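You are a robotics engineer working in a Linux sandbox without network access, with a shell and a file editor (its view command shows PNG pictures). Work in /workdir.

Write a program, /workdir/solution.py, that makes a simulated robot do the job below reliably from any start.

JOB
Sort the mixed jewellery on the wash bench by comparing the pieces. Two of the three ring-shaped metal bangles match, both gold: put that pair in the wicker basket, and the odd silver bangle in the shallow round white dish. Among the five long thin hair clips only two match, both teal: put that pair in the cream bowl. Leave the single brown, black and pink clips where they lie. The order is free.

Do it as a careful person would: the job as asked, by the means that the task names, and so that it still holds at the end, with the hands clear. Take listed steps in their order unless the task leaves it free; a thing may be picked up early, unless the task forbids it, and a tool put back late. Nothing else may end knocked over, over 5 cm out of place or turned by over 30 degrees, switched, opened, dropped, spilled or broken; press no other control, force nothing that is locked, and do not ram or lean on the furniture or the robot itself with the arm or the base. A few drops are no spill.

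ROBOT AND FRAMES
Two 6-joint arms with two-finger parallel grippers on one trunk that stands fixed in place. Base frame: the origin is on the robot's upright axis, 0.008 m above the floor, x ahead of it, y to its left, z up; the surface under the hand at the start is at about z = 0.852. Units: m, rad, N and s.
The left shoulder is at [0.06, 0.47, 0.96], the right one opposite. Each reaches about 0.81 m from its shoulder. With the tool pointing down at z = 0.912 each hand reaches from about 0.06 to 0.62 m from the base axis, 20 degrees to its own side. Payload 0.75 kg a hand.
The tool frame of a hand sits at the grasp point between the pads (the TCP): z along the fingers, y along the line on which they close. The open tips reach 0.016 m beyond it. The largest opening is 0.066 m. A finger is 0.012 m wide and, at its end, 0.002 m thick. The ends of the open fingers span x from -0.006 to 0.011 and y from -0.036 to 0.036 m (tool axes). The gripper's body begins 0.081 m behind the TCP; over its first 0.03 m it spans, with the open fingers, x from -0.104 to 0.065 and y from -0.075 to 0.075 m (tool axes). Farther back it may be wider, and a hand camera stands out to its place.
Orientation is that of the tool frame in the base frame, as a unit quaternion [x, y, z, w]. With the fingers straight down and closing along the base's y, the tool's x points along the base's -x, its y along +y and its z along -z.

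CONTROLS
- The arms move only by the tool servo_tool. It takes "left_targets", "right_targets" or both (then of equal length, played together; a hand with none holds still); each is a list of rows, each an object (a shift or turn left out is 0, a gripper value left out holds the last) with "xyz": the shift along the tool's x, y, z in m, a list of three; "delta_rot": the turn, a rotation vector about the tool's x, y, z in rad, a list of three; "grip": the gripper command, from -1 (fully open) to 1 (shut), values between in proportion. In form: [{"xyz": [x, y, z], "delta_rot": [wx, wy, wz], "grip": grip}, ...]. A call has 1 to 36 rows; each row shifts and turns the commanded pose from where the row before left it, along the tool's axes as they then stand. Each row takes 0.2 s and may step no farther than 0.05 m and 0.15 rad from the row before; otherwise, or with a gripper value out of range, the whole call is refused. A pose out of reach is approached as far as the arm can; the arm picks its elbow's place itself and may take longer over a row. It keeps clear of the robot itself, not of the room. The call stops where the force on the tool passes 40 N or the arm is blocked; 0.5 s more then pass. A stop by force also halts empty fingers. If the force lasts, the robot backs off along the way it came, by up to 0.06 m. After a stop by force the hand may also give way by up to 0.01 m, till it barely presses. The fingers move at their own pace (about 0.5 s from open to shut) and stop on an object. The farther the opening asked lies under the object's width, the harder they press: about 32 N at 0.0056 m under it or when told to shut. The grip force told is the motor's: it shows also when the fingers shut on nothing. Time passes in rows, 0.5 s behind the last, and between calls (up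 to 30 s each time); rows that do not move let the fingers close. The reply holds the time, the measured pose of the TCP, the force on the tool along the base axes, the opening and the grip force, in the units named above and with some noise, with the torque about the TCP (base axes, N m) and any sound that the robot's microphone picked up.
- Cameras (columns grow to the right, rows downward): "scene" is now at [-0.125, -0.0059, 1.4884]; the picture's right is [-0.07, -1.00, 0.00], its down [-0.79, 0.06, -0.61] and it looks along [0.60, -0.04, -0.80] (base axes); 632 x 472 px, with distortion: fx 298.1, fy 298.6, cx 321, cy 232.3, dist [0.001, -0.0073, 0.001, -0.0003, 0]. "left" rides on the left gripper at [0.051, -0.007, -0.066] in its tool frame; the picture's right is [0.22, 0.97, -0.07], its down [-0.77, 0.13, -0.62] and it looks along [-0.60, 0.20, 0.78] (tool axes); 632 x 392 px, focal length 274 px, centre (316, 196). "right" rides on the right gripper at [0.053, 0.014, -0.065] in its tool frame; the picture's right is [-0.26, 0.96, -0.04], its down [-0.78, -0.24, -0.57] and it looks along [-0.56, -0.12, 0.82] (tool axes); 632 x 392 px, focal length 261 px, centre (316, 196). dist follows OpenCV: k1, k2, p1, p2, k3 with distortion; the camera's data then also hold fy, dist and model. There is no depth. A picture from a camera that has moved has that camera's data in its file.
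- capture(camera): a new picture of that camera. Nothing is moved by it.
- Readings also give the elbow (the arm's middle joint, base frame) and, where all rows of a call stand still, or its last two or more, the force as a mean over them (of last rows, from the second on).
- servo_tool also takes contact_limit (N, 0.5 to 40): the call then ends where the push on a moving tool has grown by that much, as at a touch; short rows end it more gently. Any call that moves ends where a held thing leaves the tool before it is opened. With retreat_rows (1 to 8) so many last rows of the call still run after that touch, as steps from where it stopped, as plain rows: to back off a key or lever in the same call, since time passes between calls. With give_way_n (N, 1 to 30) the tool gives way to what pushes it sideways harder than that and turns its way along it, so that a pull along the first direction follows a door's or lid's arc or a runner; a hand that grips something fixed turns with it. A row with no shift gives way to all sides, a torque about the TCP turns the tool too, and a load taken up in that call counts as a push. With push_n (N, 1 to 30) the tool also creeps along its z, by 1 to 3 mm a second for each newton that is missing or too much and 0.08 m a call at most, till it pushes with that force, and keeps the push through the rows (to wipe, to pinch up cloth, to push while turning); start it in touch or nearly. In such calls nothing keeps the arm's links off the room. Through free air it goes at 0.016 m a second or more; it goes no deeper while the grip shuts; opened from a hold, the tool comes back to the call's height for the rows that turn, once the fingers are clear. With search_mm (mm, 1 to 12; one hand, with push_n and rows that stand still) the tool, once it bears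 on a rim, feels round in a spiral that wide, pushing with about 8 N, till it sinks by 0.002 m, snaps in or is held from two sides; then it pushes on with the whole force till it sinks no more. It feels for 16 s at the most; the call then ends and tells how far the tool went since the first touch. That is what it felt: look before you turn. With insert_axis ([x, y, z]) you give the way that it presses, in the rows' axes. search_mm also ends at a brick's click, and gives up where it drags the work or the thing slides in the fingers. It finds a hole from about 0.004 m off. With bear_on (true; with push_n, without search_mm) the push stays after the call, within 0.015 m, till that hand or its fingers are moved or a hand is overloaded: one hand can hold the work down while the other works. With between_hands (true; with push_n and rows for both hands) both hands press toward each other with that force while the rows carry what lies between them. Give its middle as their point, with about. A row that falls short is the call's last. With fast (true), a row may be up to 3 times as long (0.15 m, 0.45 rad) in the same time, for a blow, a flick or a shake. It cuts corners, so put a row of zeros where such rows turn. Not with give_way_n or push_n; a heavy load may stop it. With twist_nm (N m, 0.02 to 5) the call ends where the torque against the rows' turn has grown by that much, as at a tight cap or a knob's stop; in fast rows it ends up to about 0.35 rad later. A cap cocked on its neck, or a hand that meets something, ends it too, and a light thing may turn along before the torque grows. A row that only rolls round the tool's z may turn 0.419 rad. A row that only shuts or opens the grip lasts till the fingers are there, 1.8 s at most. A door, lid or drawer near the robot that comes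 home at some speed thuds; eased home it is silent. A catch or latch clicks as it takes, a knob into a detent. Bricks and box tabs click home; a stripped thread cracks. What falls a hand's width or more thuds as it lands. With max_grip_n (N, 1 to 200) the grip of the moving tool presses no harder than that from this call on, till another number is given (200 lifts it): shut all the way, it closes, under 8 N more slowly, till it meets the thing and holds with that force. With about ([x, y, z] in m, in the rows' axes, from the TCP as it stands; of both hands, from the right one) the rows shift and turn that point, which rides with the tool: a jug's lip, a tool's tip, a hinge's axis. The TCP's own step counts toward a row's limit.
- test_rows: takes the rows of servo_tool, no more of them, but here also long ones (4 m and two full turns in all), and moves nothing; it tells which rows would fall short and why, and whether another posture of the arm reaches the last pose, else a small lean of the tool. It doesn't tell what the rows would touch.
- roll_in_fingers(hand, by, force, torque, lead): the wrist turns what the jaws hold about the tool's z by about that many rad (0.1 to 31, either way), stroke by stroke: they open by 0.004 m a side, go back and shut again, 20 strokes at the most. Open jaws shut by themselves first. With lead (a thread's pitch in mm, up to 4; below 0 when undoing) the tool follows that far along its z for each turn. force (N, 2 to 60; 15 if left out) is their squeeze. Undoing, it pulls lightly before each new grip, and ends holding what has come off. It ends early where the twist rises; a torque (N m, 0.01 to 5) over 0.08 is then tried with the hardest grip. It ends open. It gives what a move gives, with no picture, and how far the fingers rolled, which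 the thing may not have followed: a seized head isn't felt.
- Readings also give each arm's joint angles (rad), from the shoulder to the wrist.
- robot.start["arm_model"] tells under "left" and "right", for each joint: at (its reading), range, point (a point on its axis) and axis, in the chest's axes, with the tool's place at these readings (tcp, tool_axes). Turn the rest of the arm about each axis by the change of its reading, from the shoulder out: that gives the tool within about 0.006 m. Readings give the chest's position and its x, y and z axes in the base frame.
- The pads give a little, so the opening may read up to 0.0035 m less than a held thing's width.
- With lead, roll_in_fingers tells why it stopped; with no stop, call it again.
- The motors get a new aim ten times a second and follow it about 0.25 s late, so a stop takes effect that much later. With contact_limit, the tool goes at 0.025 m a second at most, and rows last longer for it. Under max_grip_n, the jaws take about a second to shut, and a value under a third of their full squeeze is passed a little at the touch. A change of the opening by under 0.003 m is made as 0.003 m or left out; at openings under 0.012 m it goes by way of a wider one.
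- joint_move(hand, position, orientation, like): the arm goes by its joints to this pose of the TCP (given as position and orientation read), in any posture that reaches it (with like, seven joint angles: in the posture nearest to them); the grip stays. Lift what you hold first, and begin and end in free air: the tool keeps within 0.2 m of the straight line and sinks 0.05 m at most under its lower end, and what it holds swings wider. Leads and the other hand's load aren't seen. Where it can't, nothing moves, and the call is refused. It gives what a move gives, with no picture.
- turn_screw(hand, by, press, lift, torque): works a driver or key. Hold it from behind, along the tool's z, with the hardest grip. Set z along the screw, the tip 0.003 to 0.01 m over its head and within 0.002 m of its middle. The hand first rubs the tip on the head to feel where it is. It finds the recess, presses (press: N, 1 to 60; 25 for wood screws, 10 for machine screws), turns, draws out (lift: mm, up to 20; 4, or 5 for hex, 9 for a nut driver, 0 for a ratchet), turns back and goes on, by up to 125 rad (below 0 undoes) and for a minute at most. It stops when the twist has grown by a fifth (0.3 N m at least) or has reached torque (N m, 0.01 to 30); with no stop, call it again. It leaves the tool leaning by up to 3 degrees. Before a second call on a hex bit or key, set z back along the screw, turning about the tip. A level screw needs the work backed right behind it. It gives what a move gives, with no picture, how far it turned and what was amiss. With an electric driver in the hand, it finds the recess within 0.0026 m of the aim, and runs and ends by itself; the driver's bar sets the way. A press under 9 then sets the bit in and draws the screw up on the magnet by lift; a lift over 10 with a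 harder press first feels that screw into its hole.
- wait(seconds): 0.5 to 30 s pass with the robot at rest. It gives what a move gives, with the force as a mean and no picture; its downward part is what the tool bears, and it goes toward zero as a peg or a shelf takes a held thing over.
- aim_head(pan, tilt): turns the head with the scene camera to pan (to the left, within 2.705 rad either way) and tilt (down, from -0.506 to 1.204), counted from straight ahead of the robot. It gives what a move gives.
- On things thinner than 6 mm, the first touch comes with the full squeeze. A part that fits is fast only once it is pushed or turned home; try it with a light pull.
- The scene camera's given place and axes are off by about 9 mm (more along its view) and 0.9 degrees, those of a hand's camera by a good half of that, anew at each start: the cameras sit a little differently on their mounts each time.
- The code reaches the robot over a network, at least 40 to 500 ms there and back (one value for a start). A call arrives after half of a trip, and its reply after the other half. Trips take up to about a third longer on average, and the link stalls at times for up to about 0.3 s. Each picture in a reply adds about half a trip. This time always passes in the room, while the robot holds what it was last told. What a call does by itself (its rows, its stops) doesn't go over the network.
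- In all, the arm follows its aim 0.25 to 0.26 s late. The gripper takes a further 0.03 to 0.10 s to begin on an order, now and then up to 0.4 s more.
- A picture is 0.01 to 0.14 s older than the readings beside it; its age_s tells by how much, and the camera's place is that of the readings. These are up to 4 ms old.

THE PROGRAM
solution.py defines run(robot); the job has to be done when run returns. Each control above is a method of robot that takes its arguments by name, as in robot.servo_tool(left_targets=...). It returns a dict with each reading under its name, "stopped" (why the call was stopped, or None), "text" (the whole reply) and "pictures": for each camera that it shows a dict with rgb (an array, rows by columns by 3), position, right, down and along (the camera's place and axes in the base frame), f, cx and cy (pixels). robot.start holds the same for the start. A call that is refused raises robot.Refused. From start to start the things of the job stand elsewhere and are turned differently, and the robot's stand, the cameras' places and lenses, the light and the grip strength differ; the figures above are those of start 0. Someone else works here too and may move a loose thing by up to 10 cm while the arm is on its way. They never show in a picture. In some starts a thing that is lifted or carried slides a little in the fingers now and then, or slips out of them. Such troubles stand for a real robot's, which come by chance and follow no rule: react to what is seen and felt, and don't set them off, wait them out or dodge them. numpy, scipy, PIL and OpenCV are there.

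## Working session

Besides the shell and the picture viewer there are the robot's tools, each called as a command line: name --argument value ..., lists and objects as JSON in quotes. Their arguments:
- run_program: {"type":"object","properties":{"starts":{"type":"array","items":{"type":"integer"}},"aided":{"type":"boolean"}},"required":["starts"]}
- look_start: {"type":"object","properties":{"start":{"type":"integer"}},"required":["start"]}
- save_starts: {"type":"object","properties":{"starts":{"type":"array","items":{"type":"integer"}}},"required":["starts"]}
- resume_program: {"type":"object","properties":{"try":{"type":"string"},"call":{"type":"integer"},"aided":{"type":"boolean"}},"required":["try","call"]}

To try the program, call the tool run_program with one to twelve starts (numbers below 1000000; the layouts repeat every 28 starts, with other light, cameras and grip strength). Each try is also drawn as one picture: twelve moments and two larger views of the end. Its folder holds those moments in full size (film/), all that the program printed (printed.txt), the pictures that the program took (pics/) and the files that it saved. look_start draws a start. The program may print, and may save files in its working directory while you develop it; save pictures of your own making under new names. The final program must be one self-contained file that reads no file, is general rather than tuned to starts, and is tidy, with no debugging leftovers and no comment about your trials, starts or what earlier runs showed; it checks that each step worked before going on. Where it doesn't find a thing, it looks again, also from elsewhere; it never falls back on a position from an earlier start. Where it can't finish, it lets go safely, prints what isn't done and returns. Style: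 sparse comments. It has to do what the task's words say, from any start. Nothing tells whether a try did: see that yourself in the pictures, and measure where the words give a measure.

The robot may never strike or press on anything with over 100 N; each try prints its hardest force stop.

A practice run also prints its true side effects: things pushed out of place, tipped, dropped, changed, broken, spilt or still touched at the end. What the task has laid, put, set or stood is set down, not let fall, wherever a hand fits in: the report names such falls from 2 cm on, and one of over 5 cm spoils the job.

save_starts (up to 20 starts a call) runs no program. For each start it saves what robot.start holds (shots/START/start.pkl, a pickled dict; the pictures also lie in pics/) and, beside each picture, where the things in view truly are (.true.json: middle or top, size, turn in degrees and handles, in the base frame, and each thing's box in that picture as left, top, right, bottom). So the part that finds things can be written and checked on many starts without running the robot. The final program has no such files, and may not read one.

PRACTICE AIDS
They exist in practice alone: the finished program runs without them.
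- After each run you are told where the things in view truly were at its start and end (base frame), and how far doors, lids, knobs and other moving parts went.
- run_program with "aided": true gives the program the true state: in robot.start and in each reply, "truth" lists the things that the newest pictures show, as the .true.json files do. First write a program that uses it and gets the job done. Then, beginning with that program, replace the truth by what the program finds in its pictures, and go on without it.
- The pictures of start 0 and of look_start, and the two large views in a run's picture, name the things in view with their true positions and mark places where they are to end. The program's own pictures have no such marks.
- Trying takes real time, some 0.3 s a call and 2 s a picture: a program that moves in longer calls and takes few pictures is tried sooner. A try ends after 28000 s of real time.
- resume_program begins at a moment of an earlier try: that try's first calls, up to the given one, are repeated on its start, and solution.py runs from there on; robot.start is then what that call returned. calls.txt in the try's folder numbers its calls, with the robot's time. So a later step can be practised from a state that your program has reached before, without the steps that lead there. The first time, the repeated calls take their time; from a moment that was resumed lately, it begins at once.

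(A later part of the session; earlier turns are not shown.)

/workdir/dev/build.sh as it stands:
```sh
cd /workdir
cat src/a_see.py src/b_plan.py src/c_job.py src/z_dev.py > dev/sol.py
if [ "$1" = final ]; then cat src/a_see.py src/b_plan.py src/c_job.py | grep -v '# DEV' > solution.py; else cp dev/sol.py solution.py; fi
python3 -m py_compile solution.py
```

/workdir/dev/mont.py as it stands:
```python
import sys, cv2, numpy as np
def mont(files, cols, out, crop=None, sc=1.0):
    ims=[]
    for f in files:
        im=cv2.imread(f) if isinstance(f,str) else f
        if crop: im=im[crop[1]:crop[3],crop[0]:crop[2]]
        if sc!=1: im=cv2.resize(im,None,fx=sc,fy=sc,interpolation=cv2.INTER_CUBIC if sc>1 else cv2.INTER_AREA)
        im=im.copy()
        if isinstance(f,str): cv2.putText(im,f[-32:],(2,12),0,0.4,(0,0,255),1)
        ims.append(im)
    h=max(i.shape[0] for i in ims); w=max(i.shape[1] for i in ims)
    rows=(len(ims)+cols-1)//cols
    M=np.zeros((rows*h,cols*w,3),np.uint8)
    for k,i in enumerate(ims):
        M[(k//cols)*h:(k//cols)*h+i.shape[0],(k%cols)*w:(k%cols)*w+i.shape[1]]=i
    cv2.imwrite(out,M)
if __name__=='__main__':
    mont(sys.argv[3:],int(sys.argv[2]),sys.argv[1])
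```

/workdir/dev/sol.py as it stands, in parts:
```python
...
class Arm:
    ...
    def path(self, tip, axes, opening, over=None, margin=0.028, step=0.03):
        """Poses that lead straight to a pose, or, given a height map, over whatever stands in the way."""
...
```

View /workdir/dev/m0.png

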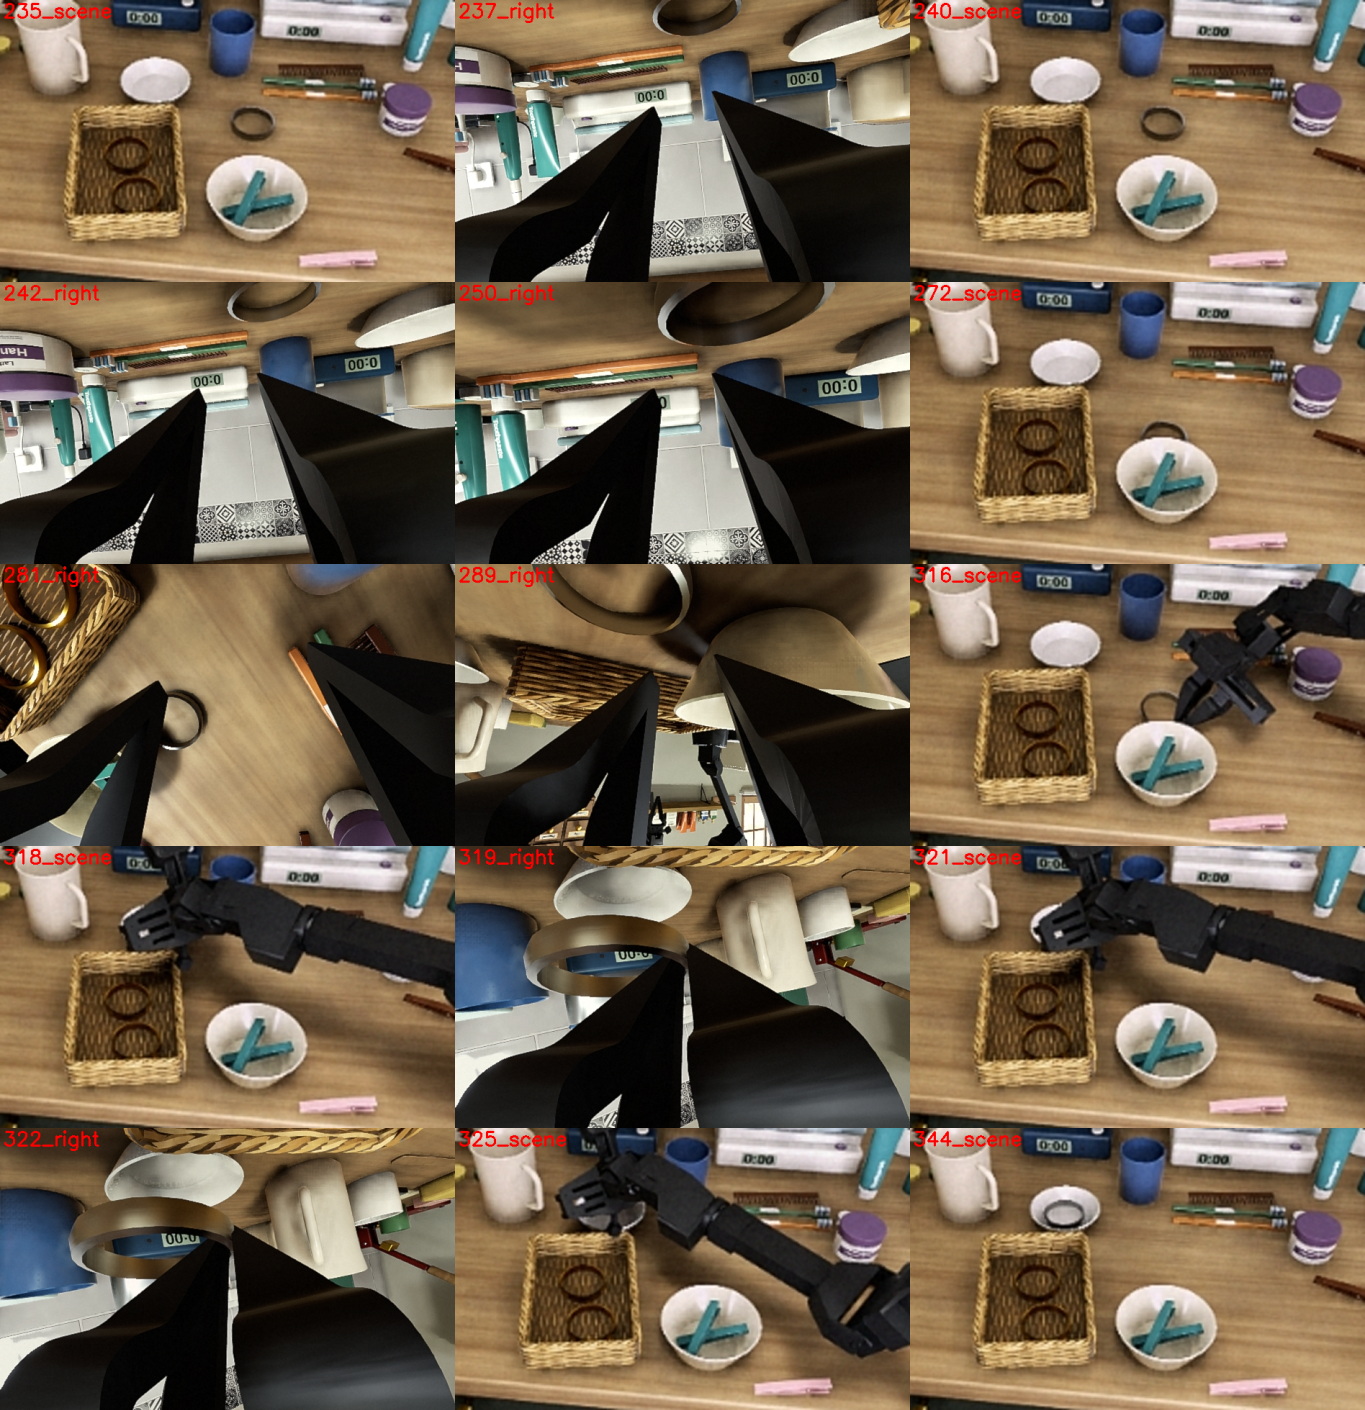

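```bash
cd /workdir && rm -rf src_v20 && cp -r src src_v20 && sh dev/build.sh && grep -n "^_DROP" solution.py; cat dev/lg.sh
```

```text
1528:_DROP = False
# lg.sh run start from to [all]
f=$(printf 'runs/%03d_start%s/dev.txt' $1 $2)
if [ -n "$5" ]; then awk -v a=$3 -v b=$4 '$1>=a && $1<=b' $f | sed 's/ elb [0-9.]*//; s/  */ /g' | cut -c1-150
else awk -v a=$3 -v b=$4 '$1>=a && $1<=b' $f | grep -v '    \.\|scene$\|line_up\| survey\| ncc\|calibrate' | sed 's/ k1.00//g; s/  */ /g' | cut -c1-190; fi
```

run_program --starts '[210,216]' --aided true

```text
start 210: the program ran to its end; ended at 327 s after 282 calls; force stops 0; side effects: none; picture: runs/040_start210/film.png
truly, at the start (base frame, m): bangle middle [0.5, 0.241, 0.875], turned 157.0 degrees; guest basket top [0.42, 0.064, 0.875], turned 2.0 degrees; bangle middle [0.349, 0.207, 0.875], turned 91.0 degrees; hair clip middle [0.37, -0.272, 0.871], turned -78.0 degrees; salts bowl top [0.365, -0.101, 0.874], turned 180.0 degrees; hair clip middle [0.321, -0.226, 0.871], turned -97.0 degrees; bangle middle [0.527, -0.123, 0.875], turned 46.0 degrees; spare soap dish top [0.608, 0.025, 0.874], turned -103.0 degrees; hair clip middle [0.449, -0.379, 0.871], turned 59.0 degrees; hair clip middle [0.504, 0.431, 0.871], turned 46.0 degrees; hair clip middle [0.283, -0.206, 0.871], turned 91.0 degrees; salts bowl middle [0.365, -0.101, 0.896], turned 180.0 degrees; hair clip jaw middle [0.321, -0.223, 0.879], turned to -0.0 degrees (shut 0.0, open 19.0); hair clip jaw middle [0.284, -0.209, 0.879], turned to -0.0 degrees (shut 0.0, open 19.0); hair clip jaw middle [0.37, -0.269, 0.879], turned to -0.0 degrees (shut 0.0, open 19.0); guest basket middle [0.42, 0.064, 0.893], turned 2.0 degrees
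truly, at the end (base frame, m): bangle middle [0.376, 0.048, 0.881], turned 154.0 degrees; guest basket top [0.42, 0.063, 0.875], turned 2.0 degrees; bangle middle [0.453, 0.076, 0.881], turned 96.0 degrees; hair clip middle [0.349, -0.113, 0.89], turned -82.0 degrees; salts bowl top [0.349, -0.107, 0.874], turned -172.0 degrees; bangle middle [0.6, 0.026, 0.88], turned 42.0 degrees; spare soap dish top [0.605, 0.025, 0.874], turned -104.0 degrees; hair clip middle [0.449, -0.379, 0.871], turned 59.0 degrees; hair clip middle [0.504, 0.431, 0.871], turned 46.0 degrees; hair clip middle [0.283, -0.206, 0.871], turned 91.0 degrees; hair clip jaw middle [0.448, -0.382, 0.879], turned to -0.0 degrees (shut 0.0, open 19.0); hand lotion pump middle [0.574, -0.512, 1.036], slid to -0.0 (shut 0.0, open 0.013); hair clip jaw middle [0.502, 0.429, 0.879], turned to -0.0 degrees (shut 0.0, open 19.0); hair clip jaw middle [0.284, -0.209, 0.879], turned to -0.0 degrees (shut 0.0, open 19.0); pot lid middle [0.536, -0.348, 0.914], turned -96.0 degrees; hand lotion bottle middle [0.574, -0.503, 0.94], turned -6.0 degrees
truly, parts that move: hair clip jaw turns from 0 (shut) to 19 (open) degrees: -0 at the start, -0 to -0 on the way, -0 at the end; hair clip jaw turns from 0 (shut) to 19 (open) degrees: -0 at the start, -0 to -0 on the way, -0 at the end; hair clip jaw turns from 0 (shut) to 19 (open) degrees: -0 at the start, -0 to -0 on the way, -0 at the end; hair clip jaw turns from 0 (shut) to 19 (open) degrees: -0 at the start, -0 to -0 on the way, -0 at the end; hair clip jaw turns from 0 (shut) to 19 (open) degrees: -0 at the start, -0 to -0 on the way, -0 at the end; hand lotion pump slides from 0 (shut) to 13 (open) mm: -0 at the start, -0 to -0 on the way, -0 at the end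; soap blanks drawer slides from 0 (shut) to 328 (open) mm: 0 at the start, 0 to 0 on the way, 0 at the end; hair clip jaw turns from 0 (shut) to 19 (open) degrees: -0 at the start, -0 to -0 on the way, -0 at the end
All five pieces are sorted.

start 216: the program ran to its end; ended at 302 s after 253 calls; force stops 0; side effects: none; picture: runs/040_start216/film.png
truly, at the start (base frame, m): bangle middle [0.422, 0.256, 0.86], turned -108.0 degrees; guest basket top [0.37, 0.101, 0.86], turned -164.0 degrees; bangle middle [0.316, 0.337, 0.86], turned 138.0 degrees; hair clip middle [0.461, -0.19, 0.855], turned 5.0 degrees; salts bowl top [0.372, -0.097, 0.858], turned 124.0 degrees; hair clip middle [0.361, -0.29, 0.855], turned -169.0 degrees; bangle middle [0.507, -0.085, 0.86], turned -172.0 degrees; spare soap dish top [0.576, 0.089, 0.858], turned -102.0 degrees; hair clip middle [0.465, -0.247, 0.855], turned 62.0 degrees; hair clip middle [0.419, 0.435, 0.855], turned 7.0 degrees; hair clip middle [0.291, -0.19, 0.855], turned 59.0 degrees; salts bowl middle [0.372, -0.097, 0.879], turned 124.0 degrees; hair clip jaw middle [0.29, -0.192, 0.862], turned to -0.0 degrees (shut 0.0, open 19.0); guest basket middle [0.37, 0.101, 0.878], turned -164.0 degrees; hair clip jaw middle [0.459, -0.19, 0.862], turned to -0.0 degrees (shut 0.0, open 19.0); hair clip jaw middle [0.364, -0.289, 0.862], turned to -0.0 degrees (shut 0.0, open 19.0)
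truly, at the end (base frame, m): bangle middle [0.408, 0.105, 0.866], turned -67.0 degrees; guest basket top [0.371, 0.1, 0.86], turned -164.0 degrees; bangle middle [0.334, 0.083, 0.866], turned 111.0 degrees; salts bowl top [0.368, -0.098, 0.858], turned 128.0 degrees; hair clip middle [0.367, -0.104, 0.874], turned -123.0 degrees; bangle middle [0.58, 0.09, 0.865], turned -96.0 degrees; spare soap dish top [0.576, 0.089, 0.858], turned -102.0 degrees; hair clip middle [0.465, -0.247, 0.855], turned 62.0 degrees; hair clip middle [0.419, 0.435, 0.855], turned 7.0 degrees; hair clip middle [0.291, -0.19, 0.855], turned 59.0 degrees; hair clip jaw middle [0.417, 0.434, 0.862], turned to -0.0 degrees (shut 0.0, open 19.0); wooden spatula middle [0.501, 0.411, 0.855], turned -81.0 degrees; hair clip jaw middle [0.29, -0.192, 0.862], turned to -0.0 degrees (shut 0.0, open 19.0); hair clip jaw middle [0.464, -0.249, 0.862], turned to -0.0 degrees (shut 0.0, open 19.0); cleaning sponge middle [0.515, 0.613, 0.871]; face mask cup middle [0.568, 0.386, 0.884], turned -85.0 degrees
truly, parts that move: hair clip jaw turns from 0 (shut) to 19 (open) degrees: -0 at the start, -0 to -0 on the way, -0 at the end; hair clip jaw turns from 0 (shut) to 19 (open) degrees: -0 at the start, -0 to -0 on the way, -0 at the end; hair clip jaw turns from 0 (shut) to 19 (open) degrees: -0 at the start, -0 to -0 on the way, -0 at the end; hair clip jaw turns from 0 (shut) to 19 (open) degrees: -0 at the start, -0 to -0 on the way, -0 at the end; hair clip jaw turns from 0 (shut) to 19 (open) degrees: -0 at the start, -0 to -0 on the way, -0 at the end; hair clip jaw turns from 0 (shut) to 19 (open) degrees: -0 at the start, -0 to -0 on the way, -0 at the end; soap blanks drawer slides from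 0 (shut) to 328 (open) mm: 0 at the start, 0 to 0 on the way, 0 at the end; hair clip jaw turns from 0 (shut) to 19 (open) degrees: -0 at the start, -0 to -0 on the way, -0 at the end
All five pieces are sorted.
```

```bash
cd /workdir && sh dev/build.sh final && md5sum solution.py dev/final_039.py; python3 dev/brief.py 40:210 40:216 | cut -c1-220; grep calibrate runs/040_start210/dev.txt; sh dev/lg.sh 40 210 235 330 a | tail -75
```

```text
2b53785bc6693059c92b25712c4d5c8b  solution.py
2b53785bc6693059c92b25712c4d5c8b  dev/final_039.py
== runs/040_start210
7 gold 0.353,0.224 l p0 r0 c0.16 .79
14 gold 0.353,0.224 l p10 r0 c0.20 .79 .65 T-2,0,4 shut3 rel0.1 set0,0,-1 .70
69 gold 0.510,0.259 l p10 r0 c0.61 .87 .81 T0,-2,2 shut3 rel0.3 set1,-1,-2 .67
129 teal 0.374,-0.263 r p0 r0 c1.12 .80
135 teal 0.374,-0.261 r p0 r0 c1.08 .74 .64 .75 T1,0,1 shut12 rel0.9 rim-7,-4,0(0.48) set-2,1,1 cov1.2
185 teal 0.325,-0.218 r p0 r0 c5.34 .66 .48 .56 .53 T0,0,0 shut12 rel2.9 rim0,0,-4(0.51) set1,1,1 cov1.9
249 silver 0.535,-0.110 r p47 r0 c6.78 .72
259 silver 0.535,-0.124 r p41 r0 c6.33 .73 .73 .68 .75 T2,0,-1 shut7 rel5.9 rim-1,-16,-6(0.45) rim0,-9,-4(0.54) set2,-2,1 .57
== runs/040_start216
7 gold 0.312,0.335 l p0 r0 c0.08 .87 .80 .81 T-3,-2,3 shut6 rel0.1 set0,0,-4 .84
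66 gold 0.420,0.253 l p10 r0 c0.44 .88 .76 T0,-1,2 shut6 rel0.3 set0,-2,-2 .74
126 teal 0.359,-0.305 r p0 r0 c1.07 .71 .79 .76 T-2,0,1 shut11 rel1.1 rim0,-5,-4(0.66) set1,-1,2 cov1.2
182 teal 0.458,-0.204 r p10 r0 c5.39 .69 .63 T-1,0,-1 shut11 rel3.3 rim8,-7,-6(0.55) set2,1,1 cov1.8
241 silver 0.507,-0.096 l p47 r-8 c6.10 .85 .80 T0,-2,4 shut6 rel2.9 rim0,-4,8(0.74) set2,0,0 .76
   3.9 calibrate left [0.0001 0.0025 0.0032] 0.7107
   7.9 calibrate right [0.0009 0.001  0.0009] 0.8041
 264.2 line_up [ 0.0151 -0.0098 0.0076] [-0.0072 -0.006 0.8801]
 267.2 . r 5 [ 0.5506 -0.1529 0.9154] lag [-0.9 1.8 4. ] F [-14.1, -8.2, -0.7] 0.026 
 268.2 . r 1 [ 0.552 -0.1537 0.9151] lag [-0.4 2.8 3.4] F [-14.5, -7.3, -1.3] 0.026 
 268.2 pic 45 right {ngle 0.534,-0.117,-0.011 y46 t0}
 268.2 spot <silver 0.534,-0.123,0.002 y0 k1.00 s0.73 t0.26>
 268.2 line_up [ 0.0073 -0.0089 0.0092] [-0.0119 -0.0052 0.8805]
 269.8 . r 1 [ 0.5511 -0.155 0.9139] lag [ 3.6 1.6 -4. ] F [8.9, 5.2, -0.4] 0.026 
 270.8 . r 1 [ 0.5456 -0.1552 0.9085] lag [ 2.6 0.6 -13.8] F [15.6, 7.8, -4.8] 0.026 
 271.8 . r 1 [ 0.5449 -0.1553 0.9076] lag [ 0.8 -0.8 -14.7] F [4.0, 1.7, -6.9] 0.026 
 271.8 pic 46 right {ngle 0.539,-0.118,-0.011 y46 t0}
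 271.8 spot <silver 0.543,-0.123,-0.001 y0 k1.00 s0.68 t0.21>
 271.8 line_up [ 0.0122 -0.0083 0.0068] [-0.0072 -0.0045 0.8793]
 273.4 . r 1 [ 0.5493 -0.1519 0.9165] lag [-2.1 0.4 -5.9] F [-8.9, -5.2, -3.0] 0.026 
 274.4 . r 1 [ 0.5515 -0.1517 0.9191] lag [-2.4 1.9 -3.3] F [-12.8, -6.7, -3.3] 0.026 
 275.4 . r 1 [ 0.5524 -0.1529 0.9195] lag [-1.6 2.2 -3.9] F [-6.3, -2.3, -2.9] 0.026 
 275.4 pic 47 right {ngle 0.534,-0.118,-0.010 y46 t0}
 275.4 spot <silver 0.536,-0.123,0.001 y0 k1.00 s0.75 t0.27>
 275.4 line_up [ 0.0094 -0.0068 0.0076] [-0.0098 -0.003 0.8801]
 276.9 . r 1 [ 0.5525 -0.1531 0.9195] lag [-1.5 2. -3.9] F [-6.0, -2.4, -2.2] 0.026 
 277.9 . r 1 [ 0.5533 -0.1528 0.9195] lag [1.2 1.4 4. ] F [5.5, 2.8, 4.4] 0.026 
 278.9 . r 1 [ 0.5535 -0.1527 0.9161] lag [1.3 1.4 8.6] F [1.8, 0.6, 8.0] 0.026 
 279.8 . r 1 [ 0.5535 -0.1524 0.9084] lag [1.3 1.7 8.9] F [2.0, 1.6, 6.6] 0.026 
 280.8 . r 1 [ 0.5524 -0.1533 0.8997] lag [2.2 0.5 8.2] F [3.2, 0.6, 6.4] 0.026 
 281.8 . r 1 [ 0.5504 -0.1532 0.8919] lag [ 2.1 -0.3 8.4] F [1.8, -0.3, 6.9] 0.026 
 282.7 . r 1 [ 0.5493 -0.1523 0.8888] lag [ 1.8 -0.3 8.9] F [3.4, -0.5, 6.5] 0.026 
 283.7 . r 1 [ 0.5496 -0.1517 0.8855] lag [2.1 0.3 8.1] F [1.0, 0.4, 6.8] 0.026 
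 284.6 . r 1 [ 0.5497 -0.1517 0.8844] lag [2.2 0.3 9.5] F [2.8, 0.6, 6.6] 0.026 
 285.6 . r 1 [ 0.55 -0.1517 0.8815] lag [2.5 0.3 9.1] F [2.0, -0.7, 6.9] 0.026 
 286.6 . r 1 [ 0.5504 -0.1514 0.8816] lag [ 2.8 0.5 11.6] F [1.8, -0.1, 8.3] 0.026 
 287.6 . r 1 [ 0.551 -0.1508 0.8816] lag [ 3.4 1.1 14.1] F [-1.6, -2.5, 11.1] 0.0258 
 288.5 . r 1 [ 0.5507 -0.1512 0.8825] lag [-0.2 -0.4 -3. ] F [-4.4, -4.2, -0.7] 0.026 
 288.5 touch [ 0.0016 0.0005 -0.0009]
 290.7 . r 2 [ 0.5505 -0.1504 0.8831] lag [-0.4 0.4 -2.4] F [-5.2, -4.6, -1.1] 0.0101 
 291.7 . r 1 [ 0.5508 -0.1503 0.8834] lag [-0.1 0.5 0.3] F [-3.3, -3.4, 2.2] 0.0101 
 293.0 . r 1 [ 0.5523 -0.1501 0.8845] lag [1.3 0.7 3.9] F [-1.1, -1.5, 3.5] 0.0087 
 294.0 . r 1 [ 0.5529 -0.1502 0.8848] lag [1.8 0.6 6.6] F [-2.4, -2.3, 5.3] 0.0098 
 294.9 . r 1 [ 0.5536 -0.1493 0.8838] lag [2.5 1.4 8.1] F [2.6, 1.0, 5.9] 0.0098 
 295.9 . r 1 [ 0.5538 -0.1494 0.8816] lag [2.6 1.3 8.4] F [2.7, 1.1, 6.7] 0.0098 
 296.9 . r 1 [ 0.554 -0.1494 0.8807] lag [4.8 1.9 9.9] F [4.6, 0.9, 12.0] 0.0095 
 297.8 . r 1 [ 0.5541 -0.1493 0.8806] lag [ 4.8 2. 12.3] F [5.5, 1.9, 12.2] 0.0092 
 298.8 . r 1 [ 0.554 -0.1492 0.8813] lag [0. 0.1 2.7] F [-13.0, -9.9, -0.6] 0.0098 
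 300.2 . r 2 [ 0.5543 -0.1495 0.8813] lag [ 0.3 -0.2 2.8] F [-8.9, -5.9, 4.7] 0.0067 
 300.2 shut 0.0067
 301.6 . r 3 [ 0.5506 -0.1509 0.9026] lag [ -3. -1.4 -22.7] F [0.4, 1.2, -10.0] 0.0064 
 301.6 pic 48 scene
 301.6 ncc dish 0.9971 1
 301.6 release 5.918 [0. 0. 0.0185] [-48.3626 -8. ]
 304.4 . r 7 [ 0.5527 -0.0235 0.9656] lag [ 0.4 -1. 2.3] F [-12.2, -16.4, -0.6] 0.0064 
 304.4 pic 49 scene
 304.4 ncc dish 0.9407 0.3441
 304.4 pic 50 right {ngle 0.545,0.013,0.069 y43 t16} {dish 0.621,0.028,-0.003 y-103 t0}
 304.4 rim [-0.001 -0.0155 -0.0065] 0.4534
 306.6 . r 3 [ 0.552 -0.0311 0.9468] lag [ 0.4 2. -13. ] F [11.8, 14.3, 0.5] 0.0064 
 306.6 pic 51 scene
 306.6 pic 52 right {ngle 0.544,0.016,0.053 y43 t16} {dish 0.621,0.039,-0.000 y-103 t0}
 306.6 rim [ 0.0005 -0.009 -0.0045] 0.5373
 309.3 . r 5 [ 0.6182 -0.0032 0.9229] lag [-1.2 1.2 1.1] F [-21.7, -21.6, -2.1] 0.0064 
 310.3 . r 1 [ 0.6199 -0.0031 0.9238] lag [-0.7 2.3 2. ] F [-23.4, -21.8, -2.1] 0.0064 
 310.3 pic 53 scene
 311.6 . r 1 [ 0.6207 -0.0022 0.9205] lag [0. 3.2 6.6] F [2.7, 3.1, 6.7] 0.0064 
 312.6 . r 1 [ 0.6208 -0.0026 0.9127] lag [0.1 2.8 6.9] F [2.4, 3.2, 5.8] 0.0064 
 313.6 . r 1 [ 0.6209 -0.0049 0.902 ] lag [1.1 1.7 4.2] F [6.9, 6.3, 5.8] 0.0064 
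 314.5 . r 1 [ 0.6213 -0.0053 0.8998] lag [2.3 1. 5.2] F [6.2, 7.3, 5.1] 0.0064 
 315.5 . r 1 [ 0.6215 -0.0061 0.8962] lag [ 3.6 -0.4 4.1] F [10.2, 9.6, 6.3] 0.0064 
 316.5 . r 1 [ 0.6215 -0.0064 0.8957] lag [ 4.9 -1.7 6. ] F [9.3, 8.4, 5.5] 0.0064 
 317.4 . r 1 [ 0.6217 -0.0065 0.8945] lag [ 5. -1.8 7.3] F [8.6, 7.4, 6.7] 0.0064 
 317.4 set True [ 0.0022 -0.0022 0.0007] 0.0064
 318.8 . r 2 [ 0.6205 -0.0053 0.8938] lag [ 3.9 -0.6 6.6] F [3.9, 2.5, 4.8] 0.0146 
 320.8 . r 6 [ 0.553 -0.0379 0.9672] lag [ 4. 0.1 -20.8] F [16.7, 18.3, 0.7] 0.0146 
 322.4 . r 2 [ 0.5525 -0.0386 0.9662] lag [ 3.4 -0.5 -21.8] F [16.7, 19.0, -1.2] 0.0661 
 322.4 pic 54 right {ngle 0.613,0.044,0.007 y42 t0} {dish 0.618,0.043,0.002 y-104 t0}
 322.4 spot <silver 0.600,0.039,0.015 y0 k1.00 s0.57 t0.00>
 326.5 . r 13 [ 0.2538 -0.4475 1.0765] lag [ 3.8 2.3 -0.5] F [10.8, 2.7, 5.9] 0.0661 
 326.5 pic 55 scene
 326.5 survey <bowl 0.352,-0.097,0.000 y0 k1.06 s0.94 t-0.08> <dish 0.618,0.043,0.000 y0 k0.92 s0.73 t-0.05> <basket 0.425,0.076,0.000 y1 k0.98 s0.70 
```

```bash
cd /workdir && sed -n 226,248p runs/039_start210/calls.txt | tr '\n' ';'; echo; sed -n 292,316p runs/039_start210/calls.txt | tr '\n' ';'; echo; sed -n 234,256p runs/039_start216/calls.txt | tr '\n' ';'; python3 - <<'E'
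import sys; sys.path.insert(0,'dev')
from mont import *
d='runs/039_start216/pics/'
def get(n):
    im=cv2.imread(d+n+'.png')
    if 'scene' in n: im=cv2.resize(im[140:289,190:430],(632,392),interpolation=cv2.INTER_CUBIC)
    cv2.putText(im,n,(4,24),0,.9,(0,0,255),2); return im
mont([get(n) for n in '233_scene 237_left 263_scene 267_scene 269_left 272_left 282_scene 287_left 332_scene'.split()],3,'dev/m0.png',sc=.72)
E
```

```text
226 264.9 s capture;227 266.3 s servo_tool;228 267.2 s servo_tool;229 268.2 s servo_tool;230 269.2 s servo_tool;231 270.2 s servo_tool;232 271.1 s servo_tool;233 272.1 s servo_tool;234 273.1 s servo_tool;235 274.0 s servo_tool;236 275.0 s servo_tool;237 275.9 s servo_tool;238 276.9 s servo_tool;239 279.0 s servo_tool;240 280.0 s servo_tool;241 280.9 s servo_tool;242 281.9 s servo_tool;243 283.4 s servo_tool;244 285.4 s servo_tool;245 288.1 s servo_tool;246 288.4 s capture;247 295.9 s servo_tool;248 296.2 s capture;
292 401.5 s capture;293 403.5 s servo_tool;294 404.4 s servo_tool;295 404.7 s capture;296 405.8 s servo_tool;297 406.8 s servo_tool;298 407.8 s servo_tool;299 408.8 s servo_tool;300 409.8 s servo_tool;301 410.8 s servo_tool;302 411.7 s servo_tool;303 412.7 s servo_tool;304 413.7 s servo_tool;305 414.6 s servo_tool;306 415.6 s servo_tool;307 416.6 s servo_tool;308 417.7 s servo_tool;309 419.1 s servo_tool;310 421.0 s servo_tool;311 423.0 s servo_tool;312 426.4 s servo_tool;313 426.6 s capture;314 434.3 s servo_tool;315 434.6 s capture;316 452.1 s servo_tool;
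234 275.0 s servo_tool;235 276.5 s servo_tool;236 276.9 s capture;237 278.6 s servo_tool;238 280.5 s servo_tool;239 284.2 s servo_tool;240 284.4 s capture;241 290.9 s servo_tool;242 291.2 s capture;243 293.4 s servo_tool;244 294.4 s servo_tool;245 294.7 s capture;246 295.9 s servo_tool;247 296.9 s servo_tool;248 297.9 s servo_tool;249 298.9 s servo_tool;250 299.9 s servo_tool;251 301.1 s servo_tool;252 303.1 s servo_tool;253 306.7 s servo_tool;254 307.0 s capture;255 313.5 s servo_tool;256 313.8 s capture;
```

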